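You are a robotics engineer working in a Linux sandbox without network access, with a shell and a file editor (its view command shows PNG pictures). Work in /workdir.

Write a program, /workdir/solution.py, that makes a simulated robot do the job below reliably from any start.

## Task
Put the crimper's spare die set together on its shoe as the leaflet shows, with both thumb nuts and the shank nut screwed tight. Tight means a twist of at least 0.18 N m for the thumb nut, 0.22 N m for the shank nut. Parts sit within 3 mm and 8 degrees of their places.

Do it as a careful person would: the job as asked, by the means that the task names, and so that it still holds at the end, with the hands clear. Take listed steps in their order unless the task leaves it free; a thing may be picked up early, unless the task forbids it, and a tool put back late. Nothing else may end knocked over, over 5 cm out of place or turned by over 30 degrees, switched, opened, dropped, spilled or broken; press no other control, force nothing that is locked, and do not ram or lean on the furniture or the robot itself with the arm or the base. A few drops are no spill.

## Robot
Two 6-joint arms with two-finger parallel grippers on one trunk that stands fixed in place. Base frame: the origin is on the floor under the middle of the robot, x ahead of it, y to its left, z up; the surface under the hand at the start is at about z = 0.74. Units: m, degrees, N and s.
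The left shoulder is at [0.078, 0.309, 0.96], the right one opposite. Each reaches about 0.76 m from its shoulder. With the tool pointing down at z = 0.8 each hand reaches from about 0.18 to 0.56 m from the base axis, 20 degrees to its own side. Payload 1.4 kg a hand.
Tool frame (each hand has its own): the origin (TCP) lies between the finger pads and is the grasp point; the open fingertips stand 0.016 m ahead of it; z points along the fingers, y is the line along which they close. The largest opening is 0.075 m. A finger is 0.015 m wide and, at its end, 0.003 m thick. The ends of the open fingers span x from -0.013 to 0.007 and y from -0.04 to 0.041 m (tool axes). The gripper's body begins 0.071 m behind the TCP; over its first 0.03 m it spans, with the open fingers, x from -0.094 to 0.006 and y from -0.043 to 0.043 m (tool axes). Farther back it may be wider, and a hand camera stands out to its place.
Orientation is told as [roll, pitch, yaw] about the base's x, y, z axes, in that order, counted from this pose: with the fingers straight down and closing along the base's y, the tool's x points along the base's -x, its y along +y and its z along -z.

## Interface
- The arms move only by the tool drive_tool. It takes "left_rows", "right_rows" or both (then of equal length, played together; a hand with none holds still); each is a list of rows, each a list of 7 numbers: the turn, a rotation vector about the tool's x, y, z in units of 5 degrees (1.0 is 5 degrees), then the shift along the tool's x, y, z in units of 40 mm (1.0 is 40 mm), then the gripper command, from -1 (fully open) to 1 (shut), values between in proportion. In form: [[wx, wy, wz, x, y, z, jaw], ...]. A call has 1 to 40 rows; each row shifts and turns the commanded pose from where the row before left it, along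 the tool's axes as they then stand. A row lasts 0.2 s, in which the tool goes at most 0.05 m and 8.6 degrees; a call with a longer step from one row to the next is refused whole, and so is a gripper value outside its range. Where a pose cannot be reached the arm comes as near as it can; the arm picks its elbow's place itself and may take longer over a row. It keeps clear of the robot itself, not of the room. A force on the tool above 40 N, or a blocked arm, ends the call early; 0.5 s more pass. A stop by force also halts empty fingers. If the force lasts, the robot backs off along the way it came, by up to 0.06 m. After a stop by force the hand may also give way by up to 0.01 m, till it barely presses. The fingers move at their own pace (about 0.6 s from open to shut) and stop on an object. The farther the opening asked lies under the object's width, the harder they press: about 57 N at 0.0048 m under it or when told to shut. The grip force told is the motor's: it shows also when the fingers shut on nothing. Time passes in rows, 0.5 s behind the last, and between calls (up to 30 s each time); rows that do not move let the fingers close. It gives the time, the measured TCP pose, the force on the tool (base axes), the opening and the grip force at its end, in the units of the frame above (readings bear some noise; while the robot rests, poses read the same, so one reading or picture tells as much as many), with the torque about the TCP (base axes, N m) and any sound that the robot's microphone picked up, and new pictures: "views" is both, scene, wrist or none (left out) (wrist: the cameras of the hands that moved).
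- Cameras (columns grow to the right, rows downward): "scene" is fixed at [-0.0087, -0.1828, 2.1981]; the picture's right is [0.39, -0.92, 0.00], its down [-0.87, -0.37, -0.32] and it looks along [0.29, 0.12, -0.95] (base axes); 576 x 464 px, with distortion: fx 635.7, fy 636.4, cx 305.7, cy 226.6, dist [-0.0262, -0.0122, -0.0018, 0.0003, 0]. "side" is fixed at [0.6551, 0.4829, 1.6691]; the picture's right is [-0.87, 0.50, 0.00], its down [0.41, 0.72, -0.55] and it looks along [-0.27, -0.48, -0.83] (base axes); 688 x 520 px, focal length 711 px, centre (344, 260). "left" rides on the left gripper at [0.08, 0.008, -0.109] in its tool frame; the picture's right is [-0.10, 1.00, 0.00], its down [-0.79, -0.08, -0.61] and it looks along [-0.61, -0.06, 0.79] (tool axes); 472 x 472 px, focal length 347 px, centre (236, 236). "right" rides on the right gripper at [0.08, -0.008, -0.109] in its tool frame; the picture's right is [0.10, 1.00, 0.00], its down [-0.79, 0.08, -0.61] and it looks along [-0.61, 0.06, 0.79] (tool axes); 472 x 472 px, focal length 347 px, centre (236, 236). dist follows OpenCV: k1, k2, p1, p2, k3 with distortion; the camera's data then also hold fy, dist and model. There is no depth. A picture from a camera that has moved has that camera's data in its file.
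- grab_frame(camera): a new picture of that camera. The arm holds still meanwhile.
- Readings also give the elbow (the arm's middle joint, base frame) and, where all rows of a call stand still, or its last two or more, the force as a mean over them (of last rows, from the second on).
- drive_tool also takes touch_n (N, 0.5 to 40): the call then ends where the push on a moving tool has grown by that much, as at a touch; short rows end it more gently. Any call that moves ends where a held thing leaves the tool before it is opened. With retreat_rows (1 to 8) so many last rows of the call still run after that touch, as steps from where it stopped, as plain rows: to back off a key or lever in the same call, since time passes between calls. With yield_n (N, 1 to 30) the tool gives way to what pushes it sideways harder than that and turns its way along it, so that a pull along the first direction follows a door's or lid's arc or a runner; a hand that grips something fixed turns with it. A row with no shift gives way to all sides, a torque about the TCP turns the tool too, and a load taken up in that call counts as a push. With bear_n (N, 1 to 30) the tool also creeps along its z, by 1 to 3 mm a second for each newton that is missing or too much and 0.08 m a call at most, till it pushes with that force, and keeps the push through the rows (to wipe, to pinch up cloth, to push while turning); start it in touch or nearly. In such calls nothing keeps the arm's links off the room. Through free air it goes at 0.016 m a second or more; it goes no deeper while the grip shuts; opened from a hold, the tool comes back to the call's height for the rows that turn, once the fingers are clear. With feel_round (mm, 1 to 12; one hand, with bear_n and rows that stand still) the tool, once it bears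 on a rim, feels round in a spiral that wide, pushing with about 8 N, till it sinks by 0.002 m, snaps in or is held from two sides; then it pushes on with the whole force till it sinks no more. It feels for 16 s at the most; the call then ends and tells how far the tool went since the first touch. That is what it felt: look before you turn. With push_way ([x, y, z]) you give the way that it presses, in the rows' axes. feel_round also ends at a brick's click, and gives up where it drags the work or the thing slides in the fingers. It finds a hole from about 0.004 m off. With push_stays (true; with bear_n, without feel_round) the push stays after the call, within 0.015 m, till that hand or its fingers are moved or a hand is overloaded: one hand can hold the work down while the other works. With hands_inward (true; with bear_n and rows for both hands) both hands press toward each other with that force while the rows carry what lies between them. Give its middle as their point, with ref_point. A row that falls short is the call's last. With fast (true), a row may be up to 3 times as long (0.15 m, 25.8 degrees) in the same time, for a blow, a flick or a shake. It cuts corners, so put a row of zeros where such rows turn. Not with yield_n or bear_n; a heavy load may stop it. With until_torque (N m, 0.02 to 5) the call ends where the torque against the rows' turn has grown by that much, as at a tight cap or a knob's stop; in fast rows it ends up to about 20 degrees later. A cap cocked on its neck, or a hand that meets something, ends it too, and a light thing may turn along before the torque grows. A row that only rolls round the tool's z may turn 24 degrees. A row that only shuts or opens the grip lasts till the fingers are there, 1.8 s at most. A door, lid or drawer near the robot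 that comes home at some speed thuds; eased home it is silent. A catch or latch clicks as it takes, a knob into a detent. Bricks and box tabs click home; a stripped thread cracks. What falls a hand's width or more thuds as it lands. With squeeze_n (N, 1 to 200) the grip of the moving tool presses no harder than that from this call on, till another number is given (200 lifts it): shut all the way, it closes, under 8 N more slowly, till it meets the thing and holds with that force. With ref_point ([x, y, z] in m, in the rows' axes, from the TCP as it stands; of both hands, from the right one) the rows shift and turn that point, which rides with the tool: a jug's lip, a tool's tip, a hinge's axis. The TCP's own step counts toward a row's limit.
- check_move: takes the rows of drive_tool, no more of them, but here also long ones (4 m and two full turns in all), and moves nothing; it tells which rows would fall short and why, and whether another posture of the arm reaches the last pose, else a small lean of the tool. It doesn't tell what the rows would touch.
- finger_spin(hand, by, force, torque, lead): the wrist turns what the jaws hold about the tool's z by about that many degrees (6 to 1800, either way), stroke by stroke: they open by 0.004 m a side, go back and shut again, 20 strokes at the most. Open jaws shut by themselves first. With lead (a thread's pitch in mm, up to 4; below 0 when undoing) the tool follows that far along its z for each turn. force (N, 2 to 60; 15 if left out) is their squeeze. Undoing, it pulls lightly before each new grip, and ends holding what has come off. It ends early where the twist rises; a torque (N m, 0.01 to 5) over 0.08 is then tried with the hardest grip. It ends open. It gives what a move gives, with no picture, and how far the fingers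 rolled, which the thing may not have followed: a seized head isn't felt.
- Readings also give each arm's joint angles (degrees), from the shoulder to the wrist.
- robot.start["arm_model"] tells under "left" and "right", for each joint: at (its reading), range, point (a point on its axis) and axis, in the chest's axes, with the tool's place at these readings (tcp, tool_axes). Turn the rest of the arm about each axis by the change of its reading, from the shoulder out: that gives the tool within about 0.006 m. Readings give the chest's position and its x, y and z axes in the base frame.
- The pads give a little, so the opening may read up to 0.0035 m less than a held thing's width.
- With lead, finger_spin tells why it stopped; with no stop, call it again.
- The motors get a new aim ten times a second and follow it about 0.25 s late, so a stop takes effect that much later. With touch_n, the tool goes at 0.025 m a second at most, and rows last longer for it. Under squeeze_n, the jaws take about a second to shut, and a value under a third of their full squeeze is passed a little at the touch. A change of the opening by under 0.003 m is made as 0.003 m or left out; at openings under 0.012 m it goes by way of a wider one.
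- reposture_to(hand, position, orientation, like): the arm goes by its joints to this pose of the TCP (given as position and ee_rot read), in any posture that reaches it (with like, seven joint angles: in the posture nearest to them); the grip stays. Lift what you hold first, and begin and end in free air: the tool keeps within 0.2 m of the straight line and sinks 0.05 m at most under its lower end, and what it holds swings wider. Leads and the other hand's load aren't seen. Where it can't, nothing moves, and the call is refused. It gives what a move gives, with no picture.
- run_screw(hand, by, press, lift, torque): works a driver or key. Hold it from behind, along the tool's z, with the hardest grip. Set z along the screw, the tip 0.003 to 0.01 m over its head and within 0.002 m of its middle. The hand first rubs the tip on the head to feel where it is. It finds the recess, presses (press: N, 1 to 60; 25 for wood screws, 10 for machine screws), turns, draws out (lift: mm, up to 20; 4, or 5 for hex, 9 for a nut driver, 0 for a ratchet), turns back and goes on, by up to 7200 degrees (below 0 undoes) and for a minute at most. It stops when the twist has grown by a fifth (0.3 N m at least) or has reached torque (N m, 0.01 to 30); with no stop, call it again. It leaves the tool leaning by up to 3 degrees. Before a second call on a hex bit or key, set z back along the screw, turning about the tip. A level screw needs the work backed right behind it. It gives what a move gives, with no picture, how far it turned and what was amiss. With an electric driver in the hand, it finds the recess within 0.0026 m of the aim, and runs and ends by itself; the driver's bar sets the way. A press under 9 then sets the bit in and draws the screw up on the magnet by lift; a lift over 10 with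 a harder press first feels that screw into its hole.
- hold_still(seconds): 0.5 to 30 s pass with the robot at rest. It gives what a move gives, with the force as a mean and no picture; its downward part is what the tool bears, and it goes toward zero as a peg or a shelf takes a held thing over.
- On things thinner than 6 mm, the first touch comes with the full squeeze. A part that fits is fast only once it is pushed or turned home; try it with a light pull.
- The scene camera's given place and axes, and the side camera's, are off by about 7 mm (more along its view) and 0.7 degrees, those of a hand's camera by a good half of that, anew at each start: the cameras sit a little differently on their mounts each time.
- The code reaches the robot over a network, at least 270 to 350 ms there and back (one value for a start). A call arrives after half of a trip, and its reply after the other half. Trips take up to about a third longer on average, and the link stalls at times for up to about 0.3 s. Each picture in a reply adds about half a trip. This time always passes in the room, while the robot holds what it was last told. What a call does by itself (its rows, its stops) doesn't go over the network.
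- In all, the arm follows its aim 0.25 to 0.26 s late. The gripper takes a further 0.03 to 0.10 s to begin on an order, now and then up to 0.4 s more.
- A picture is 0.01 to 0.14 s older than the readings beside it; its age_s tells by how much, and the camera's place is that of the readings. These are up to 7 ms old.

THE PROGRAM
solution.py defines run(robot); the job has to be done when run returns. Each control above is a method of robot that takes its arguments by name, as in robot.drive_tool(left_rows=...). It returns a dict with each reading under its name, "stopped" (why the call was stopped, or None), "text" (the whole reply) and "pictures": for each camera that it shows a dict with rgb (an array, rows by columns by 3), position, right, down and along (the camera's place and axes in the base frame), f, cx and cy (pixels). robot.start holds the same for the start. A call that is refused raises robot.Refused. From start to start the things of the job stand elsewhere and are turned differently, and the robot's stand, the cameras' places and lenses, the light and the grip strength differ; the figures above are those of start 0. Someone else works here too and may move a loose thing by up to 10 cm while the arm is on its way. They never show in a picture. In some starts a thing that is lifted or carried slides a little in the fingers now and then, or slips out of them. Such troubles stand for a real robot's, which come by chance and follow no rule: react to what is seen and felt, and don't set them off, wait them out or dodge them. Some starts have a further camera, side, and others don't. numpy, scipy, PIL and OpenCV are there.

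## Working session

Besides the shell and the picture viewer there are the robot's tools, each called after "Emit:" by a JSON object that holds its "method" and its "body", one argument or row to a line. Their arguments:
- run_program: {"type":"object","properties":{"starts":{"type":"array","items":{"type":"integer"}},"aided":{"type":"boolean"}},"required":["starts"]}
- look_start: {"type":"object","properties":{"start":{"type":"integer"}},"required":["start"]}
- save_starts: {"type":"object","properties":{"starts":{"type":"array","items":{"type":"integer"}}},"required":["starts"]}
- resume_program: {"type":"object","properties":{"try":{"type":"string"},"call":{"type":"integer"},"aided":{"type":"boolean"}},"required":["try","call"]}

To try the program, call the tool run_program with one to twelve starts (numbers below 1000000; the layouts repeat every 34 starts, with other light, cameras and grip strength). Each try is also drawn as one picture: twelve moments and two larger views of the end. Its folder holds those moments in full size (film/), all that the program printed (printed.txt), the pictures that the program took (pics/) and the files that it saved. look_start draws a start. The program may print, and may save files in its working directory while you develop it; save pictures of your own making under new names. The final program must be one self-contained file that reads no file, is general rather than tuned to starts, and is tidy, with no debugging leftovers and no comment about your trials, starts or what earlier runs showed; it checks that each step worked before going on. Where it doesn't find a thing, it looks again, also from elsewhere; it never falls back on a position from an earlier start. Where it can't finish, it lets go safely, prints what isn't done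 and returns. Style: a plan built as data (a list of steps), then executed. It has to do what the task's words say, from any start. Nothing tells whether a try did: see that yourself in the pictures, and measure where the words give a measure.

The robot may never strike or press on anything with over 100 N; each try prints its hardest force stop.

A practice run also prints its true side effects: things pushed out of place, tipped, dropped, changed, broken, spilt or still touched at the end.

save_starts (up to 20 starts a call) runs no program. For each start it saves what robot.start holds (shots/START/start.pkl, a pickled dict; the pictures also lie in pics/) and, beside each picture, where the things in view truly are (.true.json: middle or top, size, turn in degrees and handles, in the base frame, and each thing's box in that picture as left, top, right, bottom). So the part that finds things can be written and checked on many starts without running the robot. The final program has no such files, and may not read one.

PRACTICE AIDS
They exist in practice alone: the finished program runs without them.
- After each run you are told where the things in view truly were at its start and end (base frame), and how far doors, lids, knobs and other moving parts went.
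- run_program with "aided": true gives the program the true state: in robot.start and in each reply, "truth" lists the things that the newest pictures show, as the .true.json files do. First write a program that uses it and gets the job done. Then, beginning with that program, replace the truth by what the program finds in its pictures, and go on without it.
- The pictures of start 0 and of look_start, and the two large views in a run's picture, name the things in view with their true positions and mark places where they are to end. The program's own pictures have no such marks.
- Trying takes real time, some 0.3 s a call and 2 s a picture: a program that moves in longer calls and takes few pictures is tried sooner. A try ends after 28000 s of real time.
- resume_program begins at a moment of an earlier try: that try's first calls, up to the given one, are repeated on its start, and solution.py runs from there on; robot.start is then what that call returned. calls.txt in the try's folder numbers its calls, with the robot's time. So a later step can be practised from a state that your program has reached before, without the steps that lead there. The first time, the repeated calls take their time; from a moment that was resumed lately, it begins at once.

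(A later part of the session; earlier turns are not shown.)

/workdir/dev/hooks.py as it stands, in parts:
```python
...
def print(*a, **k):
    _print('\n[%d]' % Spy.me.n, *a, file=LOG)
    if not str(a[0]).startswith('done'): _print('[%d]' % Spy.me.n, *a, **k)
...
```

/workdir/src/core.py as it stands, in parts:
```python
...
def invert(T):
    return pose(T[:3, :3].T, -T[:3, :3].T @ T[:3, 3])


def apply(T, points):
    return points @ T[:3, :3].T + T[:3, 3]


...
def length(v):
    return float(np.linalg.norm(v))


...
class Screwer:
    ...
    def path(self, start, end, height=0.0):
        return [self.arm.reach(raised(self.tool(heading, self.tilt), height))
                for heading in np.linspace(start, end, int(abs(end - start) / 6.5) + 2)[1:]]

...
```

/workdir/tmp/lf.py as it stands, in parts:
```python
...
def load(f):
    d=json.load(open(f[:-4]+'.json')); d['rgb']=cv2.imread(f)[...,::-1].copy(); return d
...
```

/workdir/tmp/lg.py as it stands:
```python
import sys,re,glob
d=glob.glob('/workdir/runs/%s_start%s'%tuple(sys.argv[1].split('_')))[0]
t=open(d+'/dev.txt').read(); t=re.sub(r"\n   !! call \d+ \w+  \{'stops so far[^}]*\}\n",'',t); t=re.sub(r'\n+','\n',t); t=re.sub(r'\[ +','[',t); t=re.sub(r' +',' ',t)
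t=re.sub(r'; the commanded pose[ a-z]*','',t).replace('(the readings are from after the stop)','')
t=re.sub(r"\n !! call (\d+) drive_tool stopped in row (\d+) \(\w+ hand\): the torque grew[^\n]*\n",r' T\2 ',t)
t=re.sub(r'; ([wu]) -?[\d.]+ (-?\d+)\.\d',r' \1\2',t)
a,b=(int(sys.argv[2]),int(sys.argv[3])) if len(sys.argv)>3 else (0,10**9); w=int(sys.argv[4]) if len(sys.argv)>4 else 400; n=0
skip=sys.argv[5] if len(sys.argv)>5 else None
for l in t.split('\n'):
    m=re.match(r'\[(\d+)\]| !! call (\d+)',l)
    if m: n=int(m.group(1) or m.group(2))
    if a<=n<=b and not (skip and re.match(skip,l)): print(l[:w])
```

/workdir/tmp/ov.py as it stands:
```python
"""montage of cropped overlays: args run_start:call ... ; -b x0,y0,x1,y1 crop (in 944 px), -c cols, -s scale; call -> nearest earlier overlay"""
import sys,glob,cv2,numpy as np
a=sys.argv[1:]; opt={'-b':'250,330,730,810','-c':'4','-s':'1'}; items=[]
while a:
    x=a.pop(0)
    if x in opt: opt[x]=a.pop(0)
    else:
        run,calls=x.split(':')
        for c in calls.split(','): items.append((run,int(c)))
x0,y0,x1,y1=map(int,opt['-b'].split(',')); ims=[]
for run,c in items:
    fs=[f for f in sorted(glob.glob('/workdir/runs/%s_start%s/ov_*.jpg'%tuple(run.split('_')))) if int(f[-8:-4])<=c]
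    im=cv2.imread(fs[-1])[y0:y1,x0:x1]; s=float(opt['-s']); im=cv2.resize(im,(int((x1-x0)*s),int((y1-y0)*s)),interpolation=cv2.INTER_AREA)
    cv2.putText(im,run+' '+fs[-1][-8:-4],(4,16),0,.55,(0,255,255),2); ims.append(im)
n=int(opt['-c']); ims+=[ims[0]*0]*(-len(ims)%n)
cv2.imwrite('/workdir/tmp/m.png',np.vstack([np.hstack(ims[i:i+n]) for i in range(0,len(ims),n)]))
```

```bash
cd /workdir && python tmp/lg.py 049_413 575 1030 220; echo; python tmp/lg.py 049_417 60 250 250
```

```text
[589] place direct cost 2.1 drop 0 width 14.9 slid [2.5 -0.1 -1. -0.1 0.8 -0.2]; 
[591] t=1758 DROP pillar [0.6 0.27 0.86] width 0.0; 
[591] pillar in the left hole: the left arm stopped: the held thing was let fall
[596] weak pillar 0.53/0.58 at [0.638, 0.32, 0.752] tilt 92 
[596] weak pillar 0.54/0.59 at [0.638, 0.32, 0.752] tilt 92 
[602] extra punch 0.55/0.60 at [0.641, 0.293, 0.744] tilt 73 
[602] weak pillar 0.57/0.76 at [0.634, 0.319, 0.75] tilt 94 
[604] FOUND pillar 0.62/0.66 at [0.629, 0.315, 0.75] tilt 98 sits 122.4 -1.0 82.0; 
[608] FOUND pillar 0.66/0.66 at [0.628, 0.317, 0.759] tilt 103 (at); sits 126.9 3.8 76.9; 
[612] FORGOT pillar; 
[612] pillar in the left hole: the pillar is not where it was
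[616] FOUND pillar 0.68/0.68 at [0.628, 0.317, 0.759] tilt 103 (at); sits 126.6 4.3 77.3; 
[620] weak pillar 0.55/0.60 at [0.642, 0.321, 0.748] tilt 92 
[620] weak pillar 0.56/0.60 at [0.642, 0.321, 0.748] tilt 92 
[620] weak pillar 0.55/0.59 at [0.642, 0.321, 0.748] tilt 88 
[624] extra punch 0.62/0.67 at [0.64, 0.293, 0.745] tilt 72 
[626] FOUND pillar 0.69/0.79 at [0.638, 0.314, 0.748] tilt 85 sits 123.3 -0.5 84.8; 
[628] pillar in the left hole: the pillar can be neither taken nor pushed
sits 125.2 -1.3 83.9; 
[634] FOUND pillar 0.71/0.71 at [0.634, 0.317, 0.751] tilt 83 (at); sits 126.1 1.9 83.7; 
[636] pillar in the left hole: the pillar can be neither taken nor pushed
sits 126.2 2.3 84.1; 
[642] FOUND pillar 0.74/0.74 at [0.633, 0.318, 0.753] tilt 84 (at); sits 126.0 3.9 83.9; 
SHOVE pillar left [633.3 318.2 752. ] by [5.7 32.5 0. ] cost 2.8; 
[659] FOUND pillar 0.62/0.66 at [0.639, 0.337, 0.752] tilt 91 sits 222.4 6.5 88.7; 
SHOVE pillar left [641.6 335.7 748.4] by [-3.5 19.7 0. ] cost 3.6; 
[684] FORGOT spring; 
[686] FORGOT holder; 
[686] FORGOT pillar; 
[688] FOUND spring 1.01/1.01 at [0.494, 0.156, 0.764] tilt 0 (at); 
[690] FOUND pillar 0.65/0.65 at [0.574, 0.413, 0.794] tilt 1 (at); 
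[709] FOUND holder 0.80/0.80 at [0.545, 0.361, 0.754] tilt 0 
[709] weak pillar 0.50/0.56 at [0.645, 0.335, 0.749] tilt 84 
[709] weak pillar 0.50/0.58 at [0.631, 0.331, 0.769] tilt 69 
[709] FOUND pillar 0.64/0.68 at [0.639, 0.336, 0.748] tilt 94 sits 141.1 1.0 86.3; 
SHOVE pillar left [638.7 335.6 748.6] by [-15.3 86.7 0. ] cost 4.6; 
[728] weak pillar 0.54/0.58 at [0.638, 0.351, 0.748] tilt 88 
[728] weak pillar 0.54/0.58 at [0.638, 0.351, 0.748] tilt 88 
[728] weak pillar 0.54/0.58 at [0.639, 0.351, 0.748] tilt 87 
[734] FORGOT pillar; 
[740] FOUND pillar 0.71/0.71 at [0.576, 0.412, 0.794] tilt 0 (at); 
[742] weak pillar 0.54/0.58 at [0.637, 0.348, 0.748] tilt 89 
[742] extra clamp 0.71/0.81 at [0.616, 0.361, 0.758] tilt 53 
[765] weak pillar 0.49/0.55 at [0.638, 0.349, 0.748] tilt 89 
[765] weak pillar 0.50/0.55 at [0.636, 0.349, 0.751] tilt 92 
[765] weak pillar 0.50/0.55 at [0.636, 0.347, 0.751] tilt 83 
[765] weak pillar 0.50/0.55 at [0.636, 0.349, 0.751] tilt 92 
[765] weak pillar 0.49/0.55 at [0.636, 0.349, 0.751] tilt 92 
[765] weak pillar 0.50/0.55 at [0.636, 0.349, 0.75] tilt 92 
[769] weak pillar 0.49/0.54 at [0.638, 0.348, 0.748] tilt 85 
[769] weak pillar 0.49/0.54 at [0.638, 0.348, 0.748] tilt 85 
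[769] weak pillar 0.49/0.57 at [0.628, 0.346, 0.762] tilt 71 
[769] weak pillar 0.49/0.54 at [0.638, 0.348, 0.748] tilt 85 
[769] weak pillar 0.49/0.54 at [0.638, 0.348, 0.748] tilt 85 
[771] weak pillar 0.50/0.54 at [0.638, 0.35, 0.747] tilt 89 
[771] weak pillar 0.51/0.56 at [0.637, 0.349, 0.749] tilt 89 
[773] FORGOT pillar; 
[794] FOUND pillar 0.78/0.78 at [0.576, 0.412, 0.794] tilt 0 (at); 
[804] FOUND pillar 0.56/0.64 at [0.622, 0.359, 0.767] tilt 86 sits 156.7 19.2 85.8; 
[808] FORGOT pillar; 
[808] pillar in the left hole: the pillar is not where it was
[820] FORGOT spring; 
[820] FORGOT pillar; 
[822] FORGOT holder; 
[822] weak holder 0.55/0.55 at [0.492, 0.369, 0.754] tilt 0 
[824] FOUND spring 1.01/1.01 at [0.494, 0.156, 0.764] tilt 0 (at); 
[826] FOUND pillar 0.63/0.63 at [0.573, 0.414, 0.794] tilt 0 (at); 
[845] FOUND holder 0.91/0.91 at [0.545, 0.361, 0.754] tilt 0 
[847] weak pillar 0.53/0.66 at [0.623, 0.354, 0.768] tilt 104 
[847] weak pillar 0.53/0.61 at [0.616, 0.369, 0.782] tilt 27 
[847] weak pillar 0.48/0.61 at [0.62, 0.356, 0.778] tilt 106 
[870] FORGOT holder; 
[894] weak holder 0.68/0.69 at [0.543, 0.36, 0.754] tilt 0 
[894] weak holder 0.68/0.69 at [0.543, 0.36, 0.754] tilt 0 
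[894] weak holder 0.69/0.69 at [0.543, 0.36, 0.754] tilt 0 
[894] FOUND holder 0.69/0.69 at [0.543, 0.36, 0.754] tilt 0 
[900] FOUND pillar 0.58/0.66 at [0.605, 0.349, 0.791] tilt 69 sits 151.3 28.5 70.3; 
[902] FORGOT pillar; 
[902] pillar in the left hole: the pillar is not where it was
[912] FORGOT pillar; 
[914] extra thumb nut 0.55/0.63 at [0.618, 0.389, 0.749] tilt 11 
[916] FOUND pillar 0.65/0.65 at [0.575, 0.413, 0.794] tilt 0 (at); 
[920] weak pillar 0.53/0.57 at [0.637, 0.349, 0.748] tilt 93 
[922] weak pillar 0.53/0.58 at [0.637, 0.351, 0.749] tilt 87 
[922] weak pillar 0.53/0.57 at [0.637, 0.351, 0.749] tilt 87 
[922] weak pillar 0.51/0.56 at [0.639, 0.351, 0.746] tilt 90 
[922] weak pillar 0.48/0.53 at [0.637, 0.352, 0.748] tilt 88 
[943] weak pillar 0.49/0.69 at [0.632, 0.349, 0.765] tilt 61 
[943] FOUND pillar 0.60/0.67 at [0.615, 0.362, 0.79] tilt 64 sits 163.6 23.2 65.4; 
[945] FORGOT pillar; 
[945] pillar in the left hole: the pillar is not where it was
[949] weak pillar 0.56/0.61 at [0.639, 0.348, 0.748] tilt 89 
[949] weak pillar 0.56/0.61 at [0.638, 0.349, 0.75] tilt 88 
[949] weak pillar 0.56/0.61 at [0.636, 0.349, 0.752] tilt 87 
[949] weak pillar 0.56/0.61 at [0.636, 0.35, 0.752] tilt 93 
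[949] weak pillar 0.55/0.60 at [0.636, 0.349, 0.752] tilt 93 
[957] weak pillar 0.54/0.58 at [0.636, 0.35, 0.75] tilt 87 
[959] weak pillar 0.53/0.60 at [0.631, 0.346, 0.747] tilt 94 
[984] weak pillar 0.51/0.55 at [0.637, 0.348, 0.749] tilt 91 
[984] FOUND pillar 0.56/0.61 at [0.638, 0.359, 0.747] tilt 93 sits 161.0 0.4 87.3; 
[988] extra die block 0.67/0.73 at [0.63, 0.372, 0.755] tilt 128 
[994] weak pillar 0.54/0.58 at [0.634, 0.349, 0.753] tilt 86 
[994] weak pillar 0.53/0.58 at [0.633, 0.349, 0.754] tilt 86 
[998] weak pillar 0.55/0.68 at [0.629, 0.367, 0.758] tilt 69 
[1017] weak pillar 0.54/0.59 at [0.638, 0.348, 0.748] tilt 87 
[1017] FOUND pillar 0.57/0.62 at [0.636, 0.359, 0.748] tilt 90 sits 159.5 4.3 89.8; 
SHOVE pillar left [635.9 359. 748.4] by [-14.4 81.7 0. ] cost 4.7; 
[1021] pillar in the left hole: the pillar is not where it was
[1021] Stopped, because the pillar is not where it was. Not done: pillar in the left hole; pillar in the right hole; spring over the left pillar; spring over the right pillar; punch plate on the pillars; punch through th


[65] done: die block in its pocket
sits 153.9 -24.2 72.2; 
[68] t=207 PICK clamp right direct tilt 10 cost 1.5 opening 46.0; 
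[80] place direct cost 0.6 drop 0 width 27.3 slid [1. -0.1 1.2 0.2 -0.1 0. ]; 
[82] t=236 DROP clamp [0.48 -0.05 0.82] width 0.0; 
[82] clamp on the left stud: the right arm stopped: the held thing was let fall
[87] FOUND clamp 0.63/0.70 at [0.476, -0.055, 0.787] tilt 5 sits 9.4 17.9 7.2; 
[89] t=255 PICK clamp left direct tilt 25 cost 1.1 opening 46.0; 
[105] place direct cost 2.1 drop 8 width 27.3 slid [4.7 -0.2 0.5 0.5 1.1 -0.5]; over [-0.7 -0.2 24.4 0.2 0. -0. ]; in 0 18.1; in 0 17.2; in 2 4.3; sits 0.3 -0.3 1.1; 
[118] done: clamp on the left stud
sits 322.8 -24.2 30.5; 
[121] t=323 PICK clamp right direct tilt -15 cost 2.9 opening 46.0; 
[133] place direct cost 2.0 drop 8 width 27.3 slid [-0.6 -0.1 0.9 -0.1 0.2 0.1]; over [-0.5 0.3 20.6 0.4 0.1 0.1]; in 0 10.8; in 0 1.1; sits 0.4 1.0 0.6; 
[148] done: clamp on the right stud
sits 93.1 -34.0 0.6; 
[151] t=377 PICK thumb nut right direct tilt 25 cost 0.9 opening 42.6; 
[163] place direct cost 1.5 drop 4.5 width 24.2 slid [-0.3 -0. -0.2 -0.2 0.1 0.2]; over [0.4 -0.5 13.8 0.3 0. -0.1]; in 0 6.2; in 0 5.8; 
[175] t=418 DROP thumb nut [0.48 -0.05 0.78] width 24.2; 
[175] thumb nut tight on the left stud: the right arm stopped: the held thing was let fall
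in 0 18.9; in 0 8.2; in 0 -0.3; in 0 -0.8; in 0 -0.8; in 0.0 -0.8; 
[188] FOUND thumb nut 0.83/0.83 at [0.351, 0.135, 0.747] tilt 1 (at); sits 224.1 -34.5 0.7; 
[190] t=444 PICK thumb nut left direct tilt 24 cost 1.2 opening 42.6; 
[204] place direct cost 1.1 drop 4.5 width 24.2 slid [-1.2 0. 0.3 0.3 -0.3 0.1]; over [-0.4 0. 8.4 0.2 -0.1 0. ]; in 0 5.2; sits 0.2 6.1 0.8; sits 0.2 6.1 0.8; 
[217] done: thumb nut tight on the left stud
sits 415.6 -33.7 0.1; 
[220] t=512 PICK thumb nut right direct tilt 5 cost 0.8 opening 42.6; 
[232] place direct cost 0.9 drop 4.5 width 24.2 slid [0.6 -0.1 -0.1 0.1 0.1 0.1]; over [0.5 0.1 7.9 -0. -0.1 -0.1]; in 0 4.9; sits 0.1 5.8 0.2; sits 0.1 5.8 0.2; 
[245] done: thumb nut tight on the right stud
sits 339.6 -10.3 0.5; 
[249] t=563 PICK stop pin right direct tilt 35 cost 1.0 opening 32.0; 
```

```bash
cd /workdir && ls runs/049_start412/ov_04[1-9]* runs/049_start412/ov_05* | wc -l; python - <<'E'
import sys; sys.path.insert(0,'src')
from harness import *
S=runs.load('049_412'); P=np.array([0.666,-0.019,0.76]); out=[]
for n in sorted(S):
    if n<414: continue
    s=S[n]
    if s['side']=='scene': continue
    m=apply(invert(s['camera']),P); px=m[:2]/m[2]*347+236
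    if m[2]>0 and 40<px[0]<430 and 20<px[1]<300: out.append((n,s['side'],px.round().tolist(),round(length(m),2)))
print(out)
E
python tmp/ov.py 049_416:648,677,684,690,692,694,774,783 -c 4 -s 0.42 -b 0,0,944,944; cp tmp/m.png tmp/m1.png; ls runs/049_start412/pics | grep scene | tail -4
```

```text
77
[(421, 'right', [267.0, 150.0], 0.33), (423, 'right', [207.0, 137.0], 0.31), (427, 'left', [213.0, 148.0], 0.34), (430, 'right', [120.0, 94.0], 0.29), (433, 'left', [187.0, 299.0], 0.47), (437, 'left', [185.0, 265.0], 0.57), (441, 'right', [190.0, 220.0], 0.39), (444, 'left', [327.0, 89.0], 0.29), (446, 'left', [258.0, 139.0], 0.32), (449, 'right', [184.0, 102.0], 0.29), (451, 'right', [68.0, 87.0], 0.31), (462, 'left', [396.0, 125.0], 0.34), (465, 'right', [240.0, 155.0], 0.34), (467, 'right', [214.0, 135.0], 0.32), (470, 'left', [235.0, 154.0], 0.35), (472, 'left', [234.0, 222.0], 0.39), (474, 'left', [177.0, 159.0], 0.35), (476, 'left', [393.0, 270.0], 0.46), (478, 'left', [108.0, 272.0], 0.51), (516, 'left', [75.0, 228.0], 0.44), (524, 'left', [248.0, 260.0], 0.46), (526, 'left', [314.0, 194.0], 0.41), (528, 'left', [175.0, 174.0], 0.37), (536, 'left', [290.0, 154.0], 0.49), (538, 'left', [250.0, 109.0], 0.29), (545, 'right', [309.0, 225.0], 0.4), (547, 'right', [371.0, 150.0], 0.34)]
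482_scene.json
482_scene.png
504_scene.json
504_scene.png
```

View /workdir/tmp/m1.png

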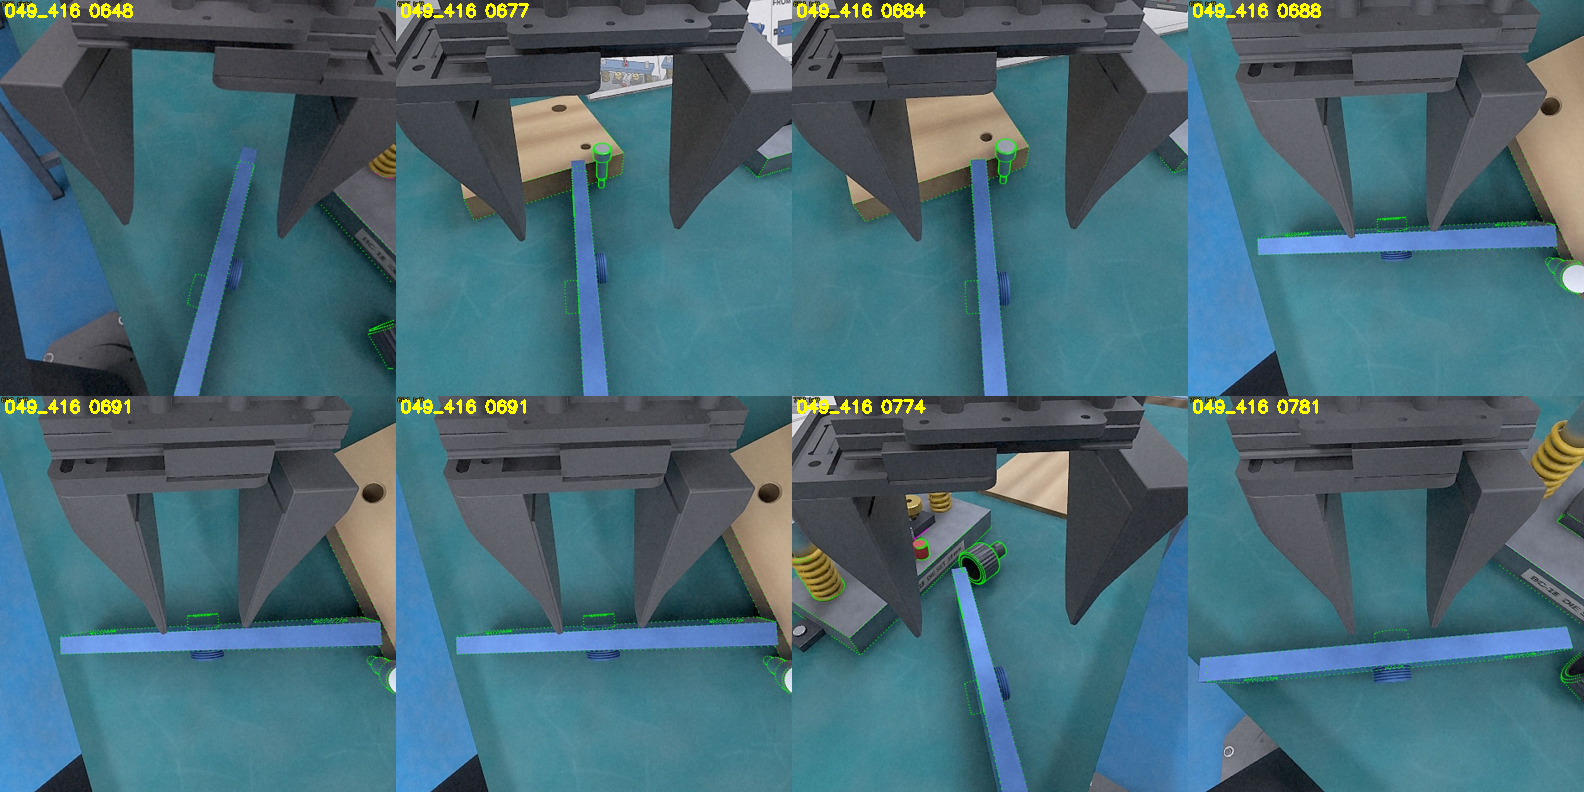

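```bash
cd /workdir && python tmp/ov.py 049_412:421,427,446,538 049_413:626,642,709,1017 -c 4 -s 0.42 -b 0,0,944,944; cp tmp/m.png tmp/m1.png; python tmp/fn.py 1 "punch plate" 049_412:421,427,446,538
```

```text
049_412 421 0s 
049_412 427 0s 
049_412 446 0s 
049_412 538 0s 
```

View /workdir/tmp/m1.png

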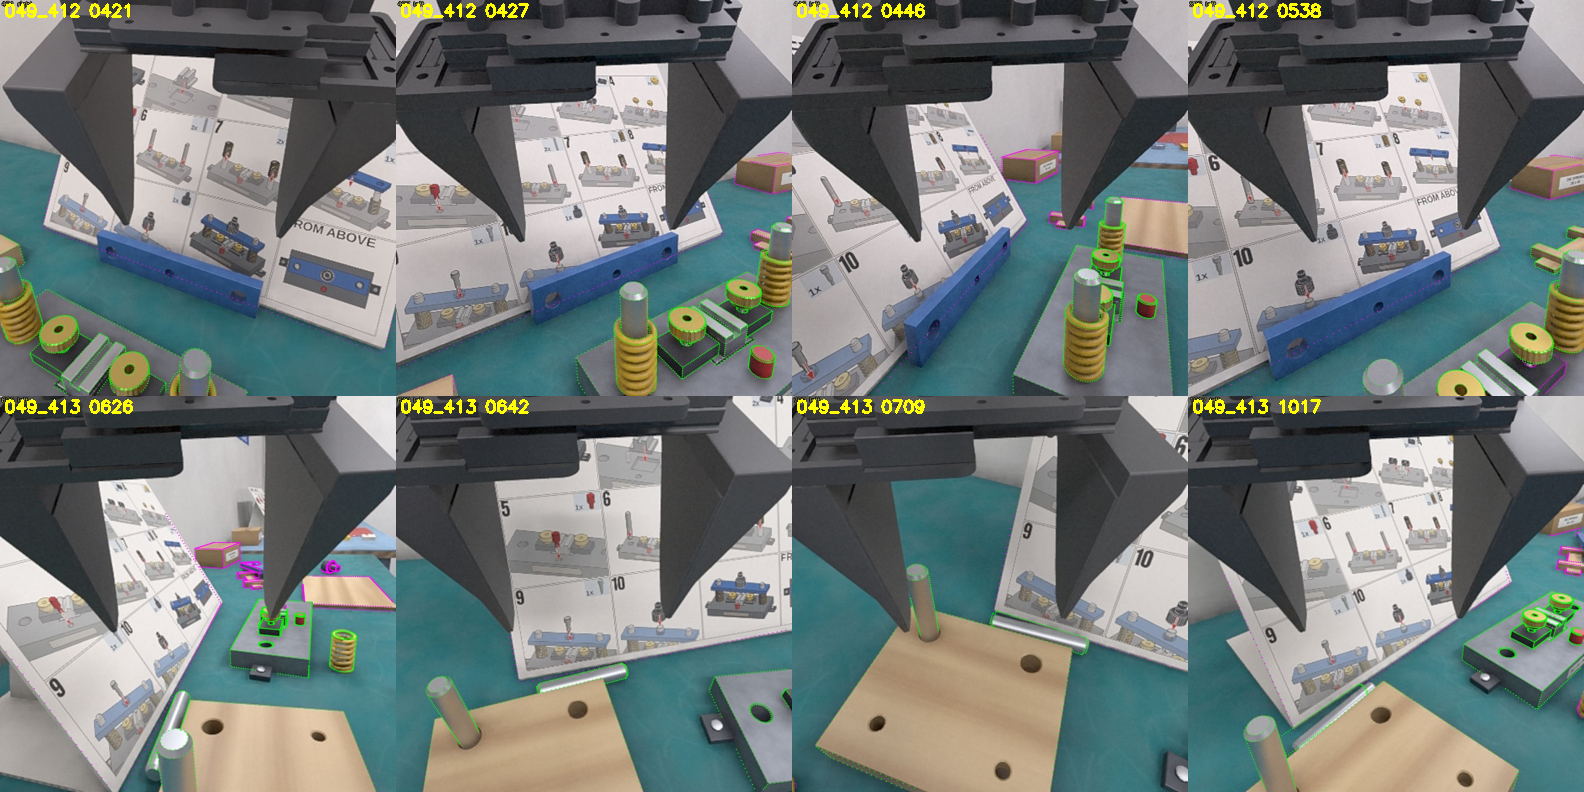

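```bash
cd /workdir && ls parts && wc -l parts/*.py && cat parts/65_finder.py
```

```text
10_geometry.py
20_shapes.py
25_kinds.py
30_pictures.py
40_estimate.py
50_arm.py
55_terrain.py
60_world.py
65_finder.py
70_planner.py
75_routes.py
78_scout.py
80_worker.py
85_screwing.py
90_plan.py
   156 parts/10_geometry.py
   216 parts/20_shapes.py
   134 parts/25_kinds.py
   228 parts/30_pictures.py
   137 parts/40_estimate.py
   172 parts/50_arm.py
   100 parts/55_terrain.py
   138 parts/60_world.py
   244 parts/65_finder.py
   274 parts/70_planner.py
    63 parts/75_routes.py
   138 parts/78_scout.py
   234 parts/80_worker.py
   150 parts/85_screwing.py
   137 parts/90_plan.py
  2521 total


# ------------------------------------------------------------------ finding things

@dataclass
class Find:
    """A thing fitted to a patch: score tells how much it explains, trust how well."""
    score: float
    trust: float
    kind: Kind
    T: np.ndarray
    covariance: np.ndarray
    match: Match


class Finder:
    """Tries the things that are not yet known on what is unexplained in one picture.

    With an effort of 1 it also thinks of parts that have fallen over or onto others, with 2 of those that lean.
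    """

    BENCH = np.array([(0.15, -0.8), (1.0, 0.8)])

    def __init__(self, world, picture, camera, effort=0):
        self.world, self.picture, self.camera, self.effort = world, picture, camera, effort
        self.mat = np.zeros(picture.free.shape, np.uint8)
        points = cv2.findNonZero(cv2.erode(picture.colours["mat"].astype(np.uint8), np.ones((9, 9))))
        if points is not None:
            cv2.fillConvexPoly(self.mat, cv2.convexHull(points), 1)

    @cached_property
    def taken(self):
        """The pixels along the shoe's edges, which are no sign of a part."""
        return self.picture.drawn(SHOE.shape, invert(self.camera.pose) @ self.world.shoe.pose)

    def ground(self):
        return self.world.terrain(without=self.world.missing(FIXTURES + PARTS))

    def coloured(self, kind):
        return np.any([self.picture.colours[name] for name in kind.colours], axis=0)

    def unexplained(self):
        """The pixels that are neither the mat nor a known thing; a large thing explains only its own colour."""
        picture, back = self.picture, invert(self.camera.pose)
        odd = picture.free & ~picture.colours["mat"]
        roofed = np.any([picture.silhouette(PLATE.shape, back @ plate.pose, -2)
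                         for plate in self.world.known([PLATE]) if plate.seat], axis=0)
        for thing in self.world.known(FIXTURES + PARTS):
            shown = odd & picture.silhouette(thing.shape, back @ thing.pose, 3)
            if thing.kind not in (PLATE, PILLAR, PUNCH, SHANK_NUT):
                shown &= ~roofed
            if shown.any() and thing.kind in (HOLDER, BOARD, REST):
                shown &= np.linalg.norm(picture.tint - np.median(picture.tint[shown], axis=0), axis=2) < 0.17
            elif shown.any() and thing.kind in ((SHOE, *PARTS) if self.effort else (SHOE, PLATE)):
                shown &= self.coloured(thing.kind)
                if thing.kind is SHOE and self.effort:
                    shown &= ~self.blots(back @ thing.pose)
            odd &= ~shown
        return odd

    def blots(self, T):
        """The pixels on the shoe's top that are much darker or brighter than the rest of it."""
        top, light = self.picture.silhouette(SHOE_FACE, T) & self.picture.free, self.picture.image[..., 1] + 6
        return top & (abs(np.log(light / np.median(light[top]))) > 0.22) if top.any() else top

    def point(self, pixel, z):
        """Where the sight line through a pixel comes down to height z."""
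        eye, way = self.camera.pose[:3, 3], self.camera.pose[:3, :3] @ self.picture.ray(pixel)
        return eye + way * (z - eye[2]) / min(way[2], -0.05)

    def scale(self, pixel):
        """What a pixel spans on the table."""
        return length(self.point(pixel, TABLE + 0.01) - self.camera.pose[:3, 3]) / self.picture.focal[0]

    def patches(self, odd):
        """The middles of the unexplained patches on the bench, as (pixel, radius in m), the largest first."""
        depth = cv2.distanceTransform(cv2.morphologyEx(odd * self.mat, cv2.MORPH_CLOSE, np.ones((3, 3))), cv2.DIST_L2, 5)
        patches = []
        while depth.max() >= 1.9:
            radius, pixel = cv2.minMaxLoc(depth)[1::2]
            point, scale = self.point(pixel, TABLE + 0.01), self.scale(pixel)
            if (self.BENCH[0] < point[:2]).all() and (point[:2] < self.BENCH[1]).all() and radius * scale > 3 * MM:
                patches.append((np.array(pixel), radius * scale))
            cv2.circle(depth, pixel, int(1.6 * radius + 0.008 / scale), 0, -1)
        return patches

    def levels(self, kind, pixel, middle, terrain):
        """The heights at which a thing whose middle is so far above its foot could stand, to show at pixel."""
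        if kind is PLATE:
            return TABLE + np.array((6, 30, 55, 78, 97) if self.effort else (6,)) * MM
        heights = TABLE + np.arange(0, 100 if self.effort else 31, 6) * MM
        ground = terrain.height(np.array([self.point(pixel, height + middle) for height in heights]), 8)
        levels = [TABLE, *ground[abs(ground - heights) < 0.03].tolist()] if kind.pinches else [TABLE]
        return {round(level / 0.004): level for level in levels}.values()

    def guesses(self, kind, pixel, terrain):
        """Poses in which a thing of this kind could rest so that it shows at pixel, each with that rest's number."""
        leanings = kind.leanings if self.effort > 1 and kind.pinches and self.world.missing([kind]) else []
        for number, rest in enumerate(kind.rests[:None if self.effort else kind.usual] + leanings):
            middle, upright = apply(rest, kind.middle)[2], abs(rest[2, 2]) > 0.95
            if kind is SHOE:
                yaws = range(-120, -60, 5)
            else:
                yaws = range(0, 180 if not kind.round else 1 if upright else 360, 10)
            for level, yaw in itertools.product(self.levels(kind, pixel, middle, terrain), yaws):
                T = shifted(*self.point(pixel, level + middle)[:2], level) @ turned(Z, yaw) @ rest
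                yield terrain.surfaced(kind.shape, T) if kind.pinches else T, number

    def doubt(self, kind, T, leaning, terrain):
        """How far from T a thing may really be: on uneven ground it may lean."""
        if not kind.pinches:
            return spread((10, 10, 0.05), (0.02, 0.02, 4))
        if kind is PLATE:
            return recast(spread((8, 8, 6), (10, 5, 5)), T[:3, :3])
        if leaning:
            return spread((8, 8, 7), 10)
        corners = apply(T, kind.shape.corners)
        ground = terrain.height(np.vstack([corners, corners.mean(axis=0)]), 3)
        uneven = max(abs(ground - corners[:, 2].min())) > 2 * MM
        squat = np.ptp(corners[:, 2]) < 1.5 * kind.radius
        lean = 12 if uneven and squat else 0.4 if abs(T[2, 2]) > 0.99 else 4
        return spread((8, 8, 7 if uneven else 1), (lean, lean, 6))

    def possible(self, kind, T, terrain):
        """Whether a thing at T would neither hover nor stick in something else."""
        points = apply(T, kind.shape.points)
        lowest = (points[:, 2].min() - TABLE) / MM
        hovering = (points[:, 2] - terrain.height(points, 3)).min() > (22 if kind is PLATE else 5) * MM
        sticking = any(thing.shape.contains(apply(invert(thing.pose), points), 7 * MM).any()
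                       for thing in self.world.things if thing.known and kind.pinches)
        return lowest > -6 and not hovering and not sticking

    def judged(self, kind, T, rest, rough, odd, terrain):
        """A thing fitted near T and judged by its edges and by the patch it covers; None if it will not do."""
        picture, back, large = self.picture, invert(self.camera.pose), kind.large
        covariance = recast(self.doubt(kind, T, rest >= len(kind.rests), terrain), lever=-T[:3, :3] @ kind.middle)
        doubt = recast(covariance, back[:3, :3]) + (self.world.filter.haze(T, self.camera) if kind is SHOE else 0.0)
        prior = (kind.shape, back @ T, doubt, self.world.in_front_of(kind.shape, back @ T, self.camera))
        match = picture.fit(*prior, rough.locate(*prior).T)
        framed = 0.2 if kind is LEAFLET else 0.5 if large else 0.85
        shown = 0 if large else 0.6 * len(picture.visible(kind.shape, match.T))
        if (match.count < max(40, shown) or picture.framed(kind.shape, match.T) < framed
                or kind is not SHOE and not self.possible(kind, self.camera.pose @ match.T, terrain)):
            return None
        pixel = length(apply(match.T, kind.middle)) / picture.focal[0] / MM
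        inside = picture.silhouette(kind.shape, match.T) & picture.free
        around = picture.silhouette(kind.shape, match.T, int(7 / pixel) + 2) & ~picture.silhouette(kind.shape, match.T, 2)
        own = odd & self.coloured(kind)
        covered, left_over = own[inside].mean(), (own * self.mat)[around].mean() * (0.4 if kind.pinches else 0.1)
        bare = picture.colours["mat"][inside].mean() * (0.2 if kind.shiny else 1)
        borrowed = 0 if large or "grey" not in kind.colours else self.taken[picture.drawn(kind.shape, match.T)].mean()
        rarity = 0.04 * (rest >= kind.usual) + 0.03 * (rest >= len(kind.rests))
        trust = (match.support - left_over - rarity - 0.5 * max(0, bare - 0.2)
                 - 2.5 * max(0, 0.27 - covered) - 0.6 * max(0, borrowed - 0.1)
                 - self.world.disbelief(kind, apply(self.camera.pose @ match.T, kind.middle)))
        area = ((own * self.mat)[inside].mean() - bare) * inside.sum() * pixel ** 2
        score = (trust - 0.42) * match.count * min(kind.shape.spacing, 4) + area / 15
        return Find(score, trust, kind, T, covariance, match)

    def tried(self, kind, pixel, odd, terrain):
        """The best fits of one kind of thing near a pixel, begun in a picture so small that few guesses will do."""
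        rough, size, back = self.picture, kind.radius / self.scale(pixel), invert(self.camera.pose)
        reward = (odd & self.coloured(kind)) - (0.2 if kind.shiny else 1.0) * self.picture.colours["mat"]
        while size > 34:
            rough, size, reward = rough.halved, size / 2, halve(reward)
        reward = (reward * 3 / size ** 2).astype(np.float32)
        slid = sorted((rough.slide(kind.shape, back @ T, int(0.8 * size) + 3, (), reward) + (T, rest)
                       for T, rest in self.guesses(kind, pixel, terrain)), key=lambda entry: -entry[0])
        others = {}
        for entry in slid[2:]:
            others.setdefault(max(entry[3], kind.usual - 1), entry)
        usual = [others.pop(kind.usual - 1)] if kind.usual - 1 in others else []
        for _, moved, guess, rest in slid[:2] + usual + list(others.values())[:6 if kind.large else 2]:
            place = apply(guess, kind.middle)
            T = shifted(*(self.point(self.picture.project(apply(moved, kind.middle)), place[2]) - place)) @ guess
            yield self.judged(kind, T, rest, rough, odd, terrain)

    def best(self, kinds, pixel, radius, odd, terrain):
        """The thing that best explains a patch."""
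        disc = odd & (np.linalg.norm(np.indices(odd.shape).T - pixel[::-1], axis=2).T < radius / self.scale(pixel) + 3)
        kinds = [kind for kind in dict.fromkeys(kinds)
                 if self.coloured(kind)[disc].mean() > 0.3 and (0.1 if kind.large else 0.06) < radius / kind.radius < 1.1
                 and (kind.large or self.scale(pixel) < 1.1 * MM)]
        finds = [find for kind in kinds if self.world.missing(kinds) for find in self.tried(kind, pixel, odd, terrain) if find]
        return max(finds, key=lambda find: find.score, default=None)

    def note(self, thing, T, covariance, match):
        self.world.put(thing, T, covariance)
        self.world.filter.update(thing, self.camera, match)
        thing.match = match

    def discover_leaflet(self):
        """Try the leaflet all over the bench behind the shoe: its face has to hide the mat, and its foot to stand on it."""
        picture, back = self.picture, invert(self.camera.pose)

        def on_mat(T, points):
            pixels = picture.project(apply(back @ T, points))
            u, v = np.round(pixels[picture.shows(pixels)]).astype(int).T
            return 0.5 + (picture.colours["mat"][v, u] - 0.5).sum() / len(points)

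        grid = itertools.product(range(-200, 201, 20), range(60, 300, 15), range(-16, 17, 4))
        places = sorted((self.world.shoe.pose @ shifted(x * MM, y * MM) @ turned(Z, yaw) for x, y, yaw in grid),
                        key=lambda T: on_mat(T, LEAFLET_FACE) - on_mat(T, LEAFLET_FOOT))
        odd, terrain = self.unexplained(), self.ground()
        finds = [self.judged(LEAFLET, T, 0, picture.halved, odd, terrain) for T in places[:6]]
        find = max(filter(None, finds), key=lambda find: find.score, default=None)
        if find: dev_find(self, find, True, 0.4)
        if find and find.trust > 0.4:
            self.note(self.world.all(LEAFLET)[0], find.T, find.covariance, find.match)

    def discover_at(self, kind, T):
        """Try a missing part just where it is likely to be; there it need not show as a patch."""
        world, back, doubt = self.world, invert(self.camera.pose), spread((3, 3, 2), 0.4)
        middle, U = apply(T, kind.middle), back @ T
        vacant = all(length(other.middle - middle) > 0.015 for other in world.known([kind]))
        if vacant and world.missing([kind]) and U[2, 3] < 0.4:
            match = self.picture.suited(kind.shape, U).locate(kind.shape, U, recast(doubt, back[:3, :3]),
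                                                              world.in_front_of(kind.shape, U, self.camera))
            if (match.count > 70 and match.support - world.disbelief(kind, middle) > 0.62
                    and self.picture.framed(kind.shape, match.T) > 0.75):
                dev_find(self, Find(0, match.support, kind, T, doubt, match), True, 0)
                self.note(world.missing([kind])[0], T, doubt, match)

    def discover(self, kinds, trust):
        """Note the missing things of these kinds that fit with at least this trust."""
        if not self.world.missing(kinds):
            return
        odd, terrain = self.unexplained(), self.ground()
        for pixel, radius in self.patches(odd):
            missing = self.world.missing(kinds)
            find = missing and odd[pixel[1], pixel[0]] and self.best(kinds, pixel, radius, odd, terrain)
            thing = find and next((thing for thing in missing if thing.kind is find.kind), None)
            if find: dev_find(self, find, thing, trust)
            if thing and find.trust > trust:
                self.note(thing, find.T, find.covariance, find.match)
                odd, terrain = self.unexplained(), self.ground()

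    def discover_large(self):
        for kinds, trust in (((HOLDER, BOARD, CARTON), 0.7), ((HOLDER, BOARD, CARTON), 0.55), ((PLATE,), 0.6), ((REST,), 0.57)):
            self.discover([thing.kind for thing in self.world.missing(kinds)], trust)

    def leads(self):
        """The places of the small patches that are left unexplained."""
        return [self.point(pixel, TABLE + 0.015) for pixel, radius in self.patches(self.unexplained()) if radius < 0.08]
```

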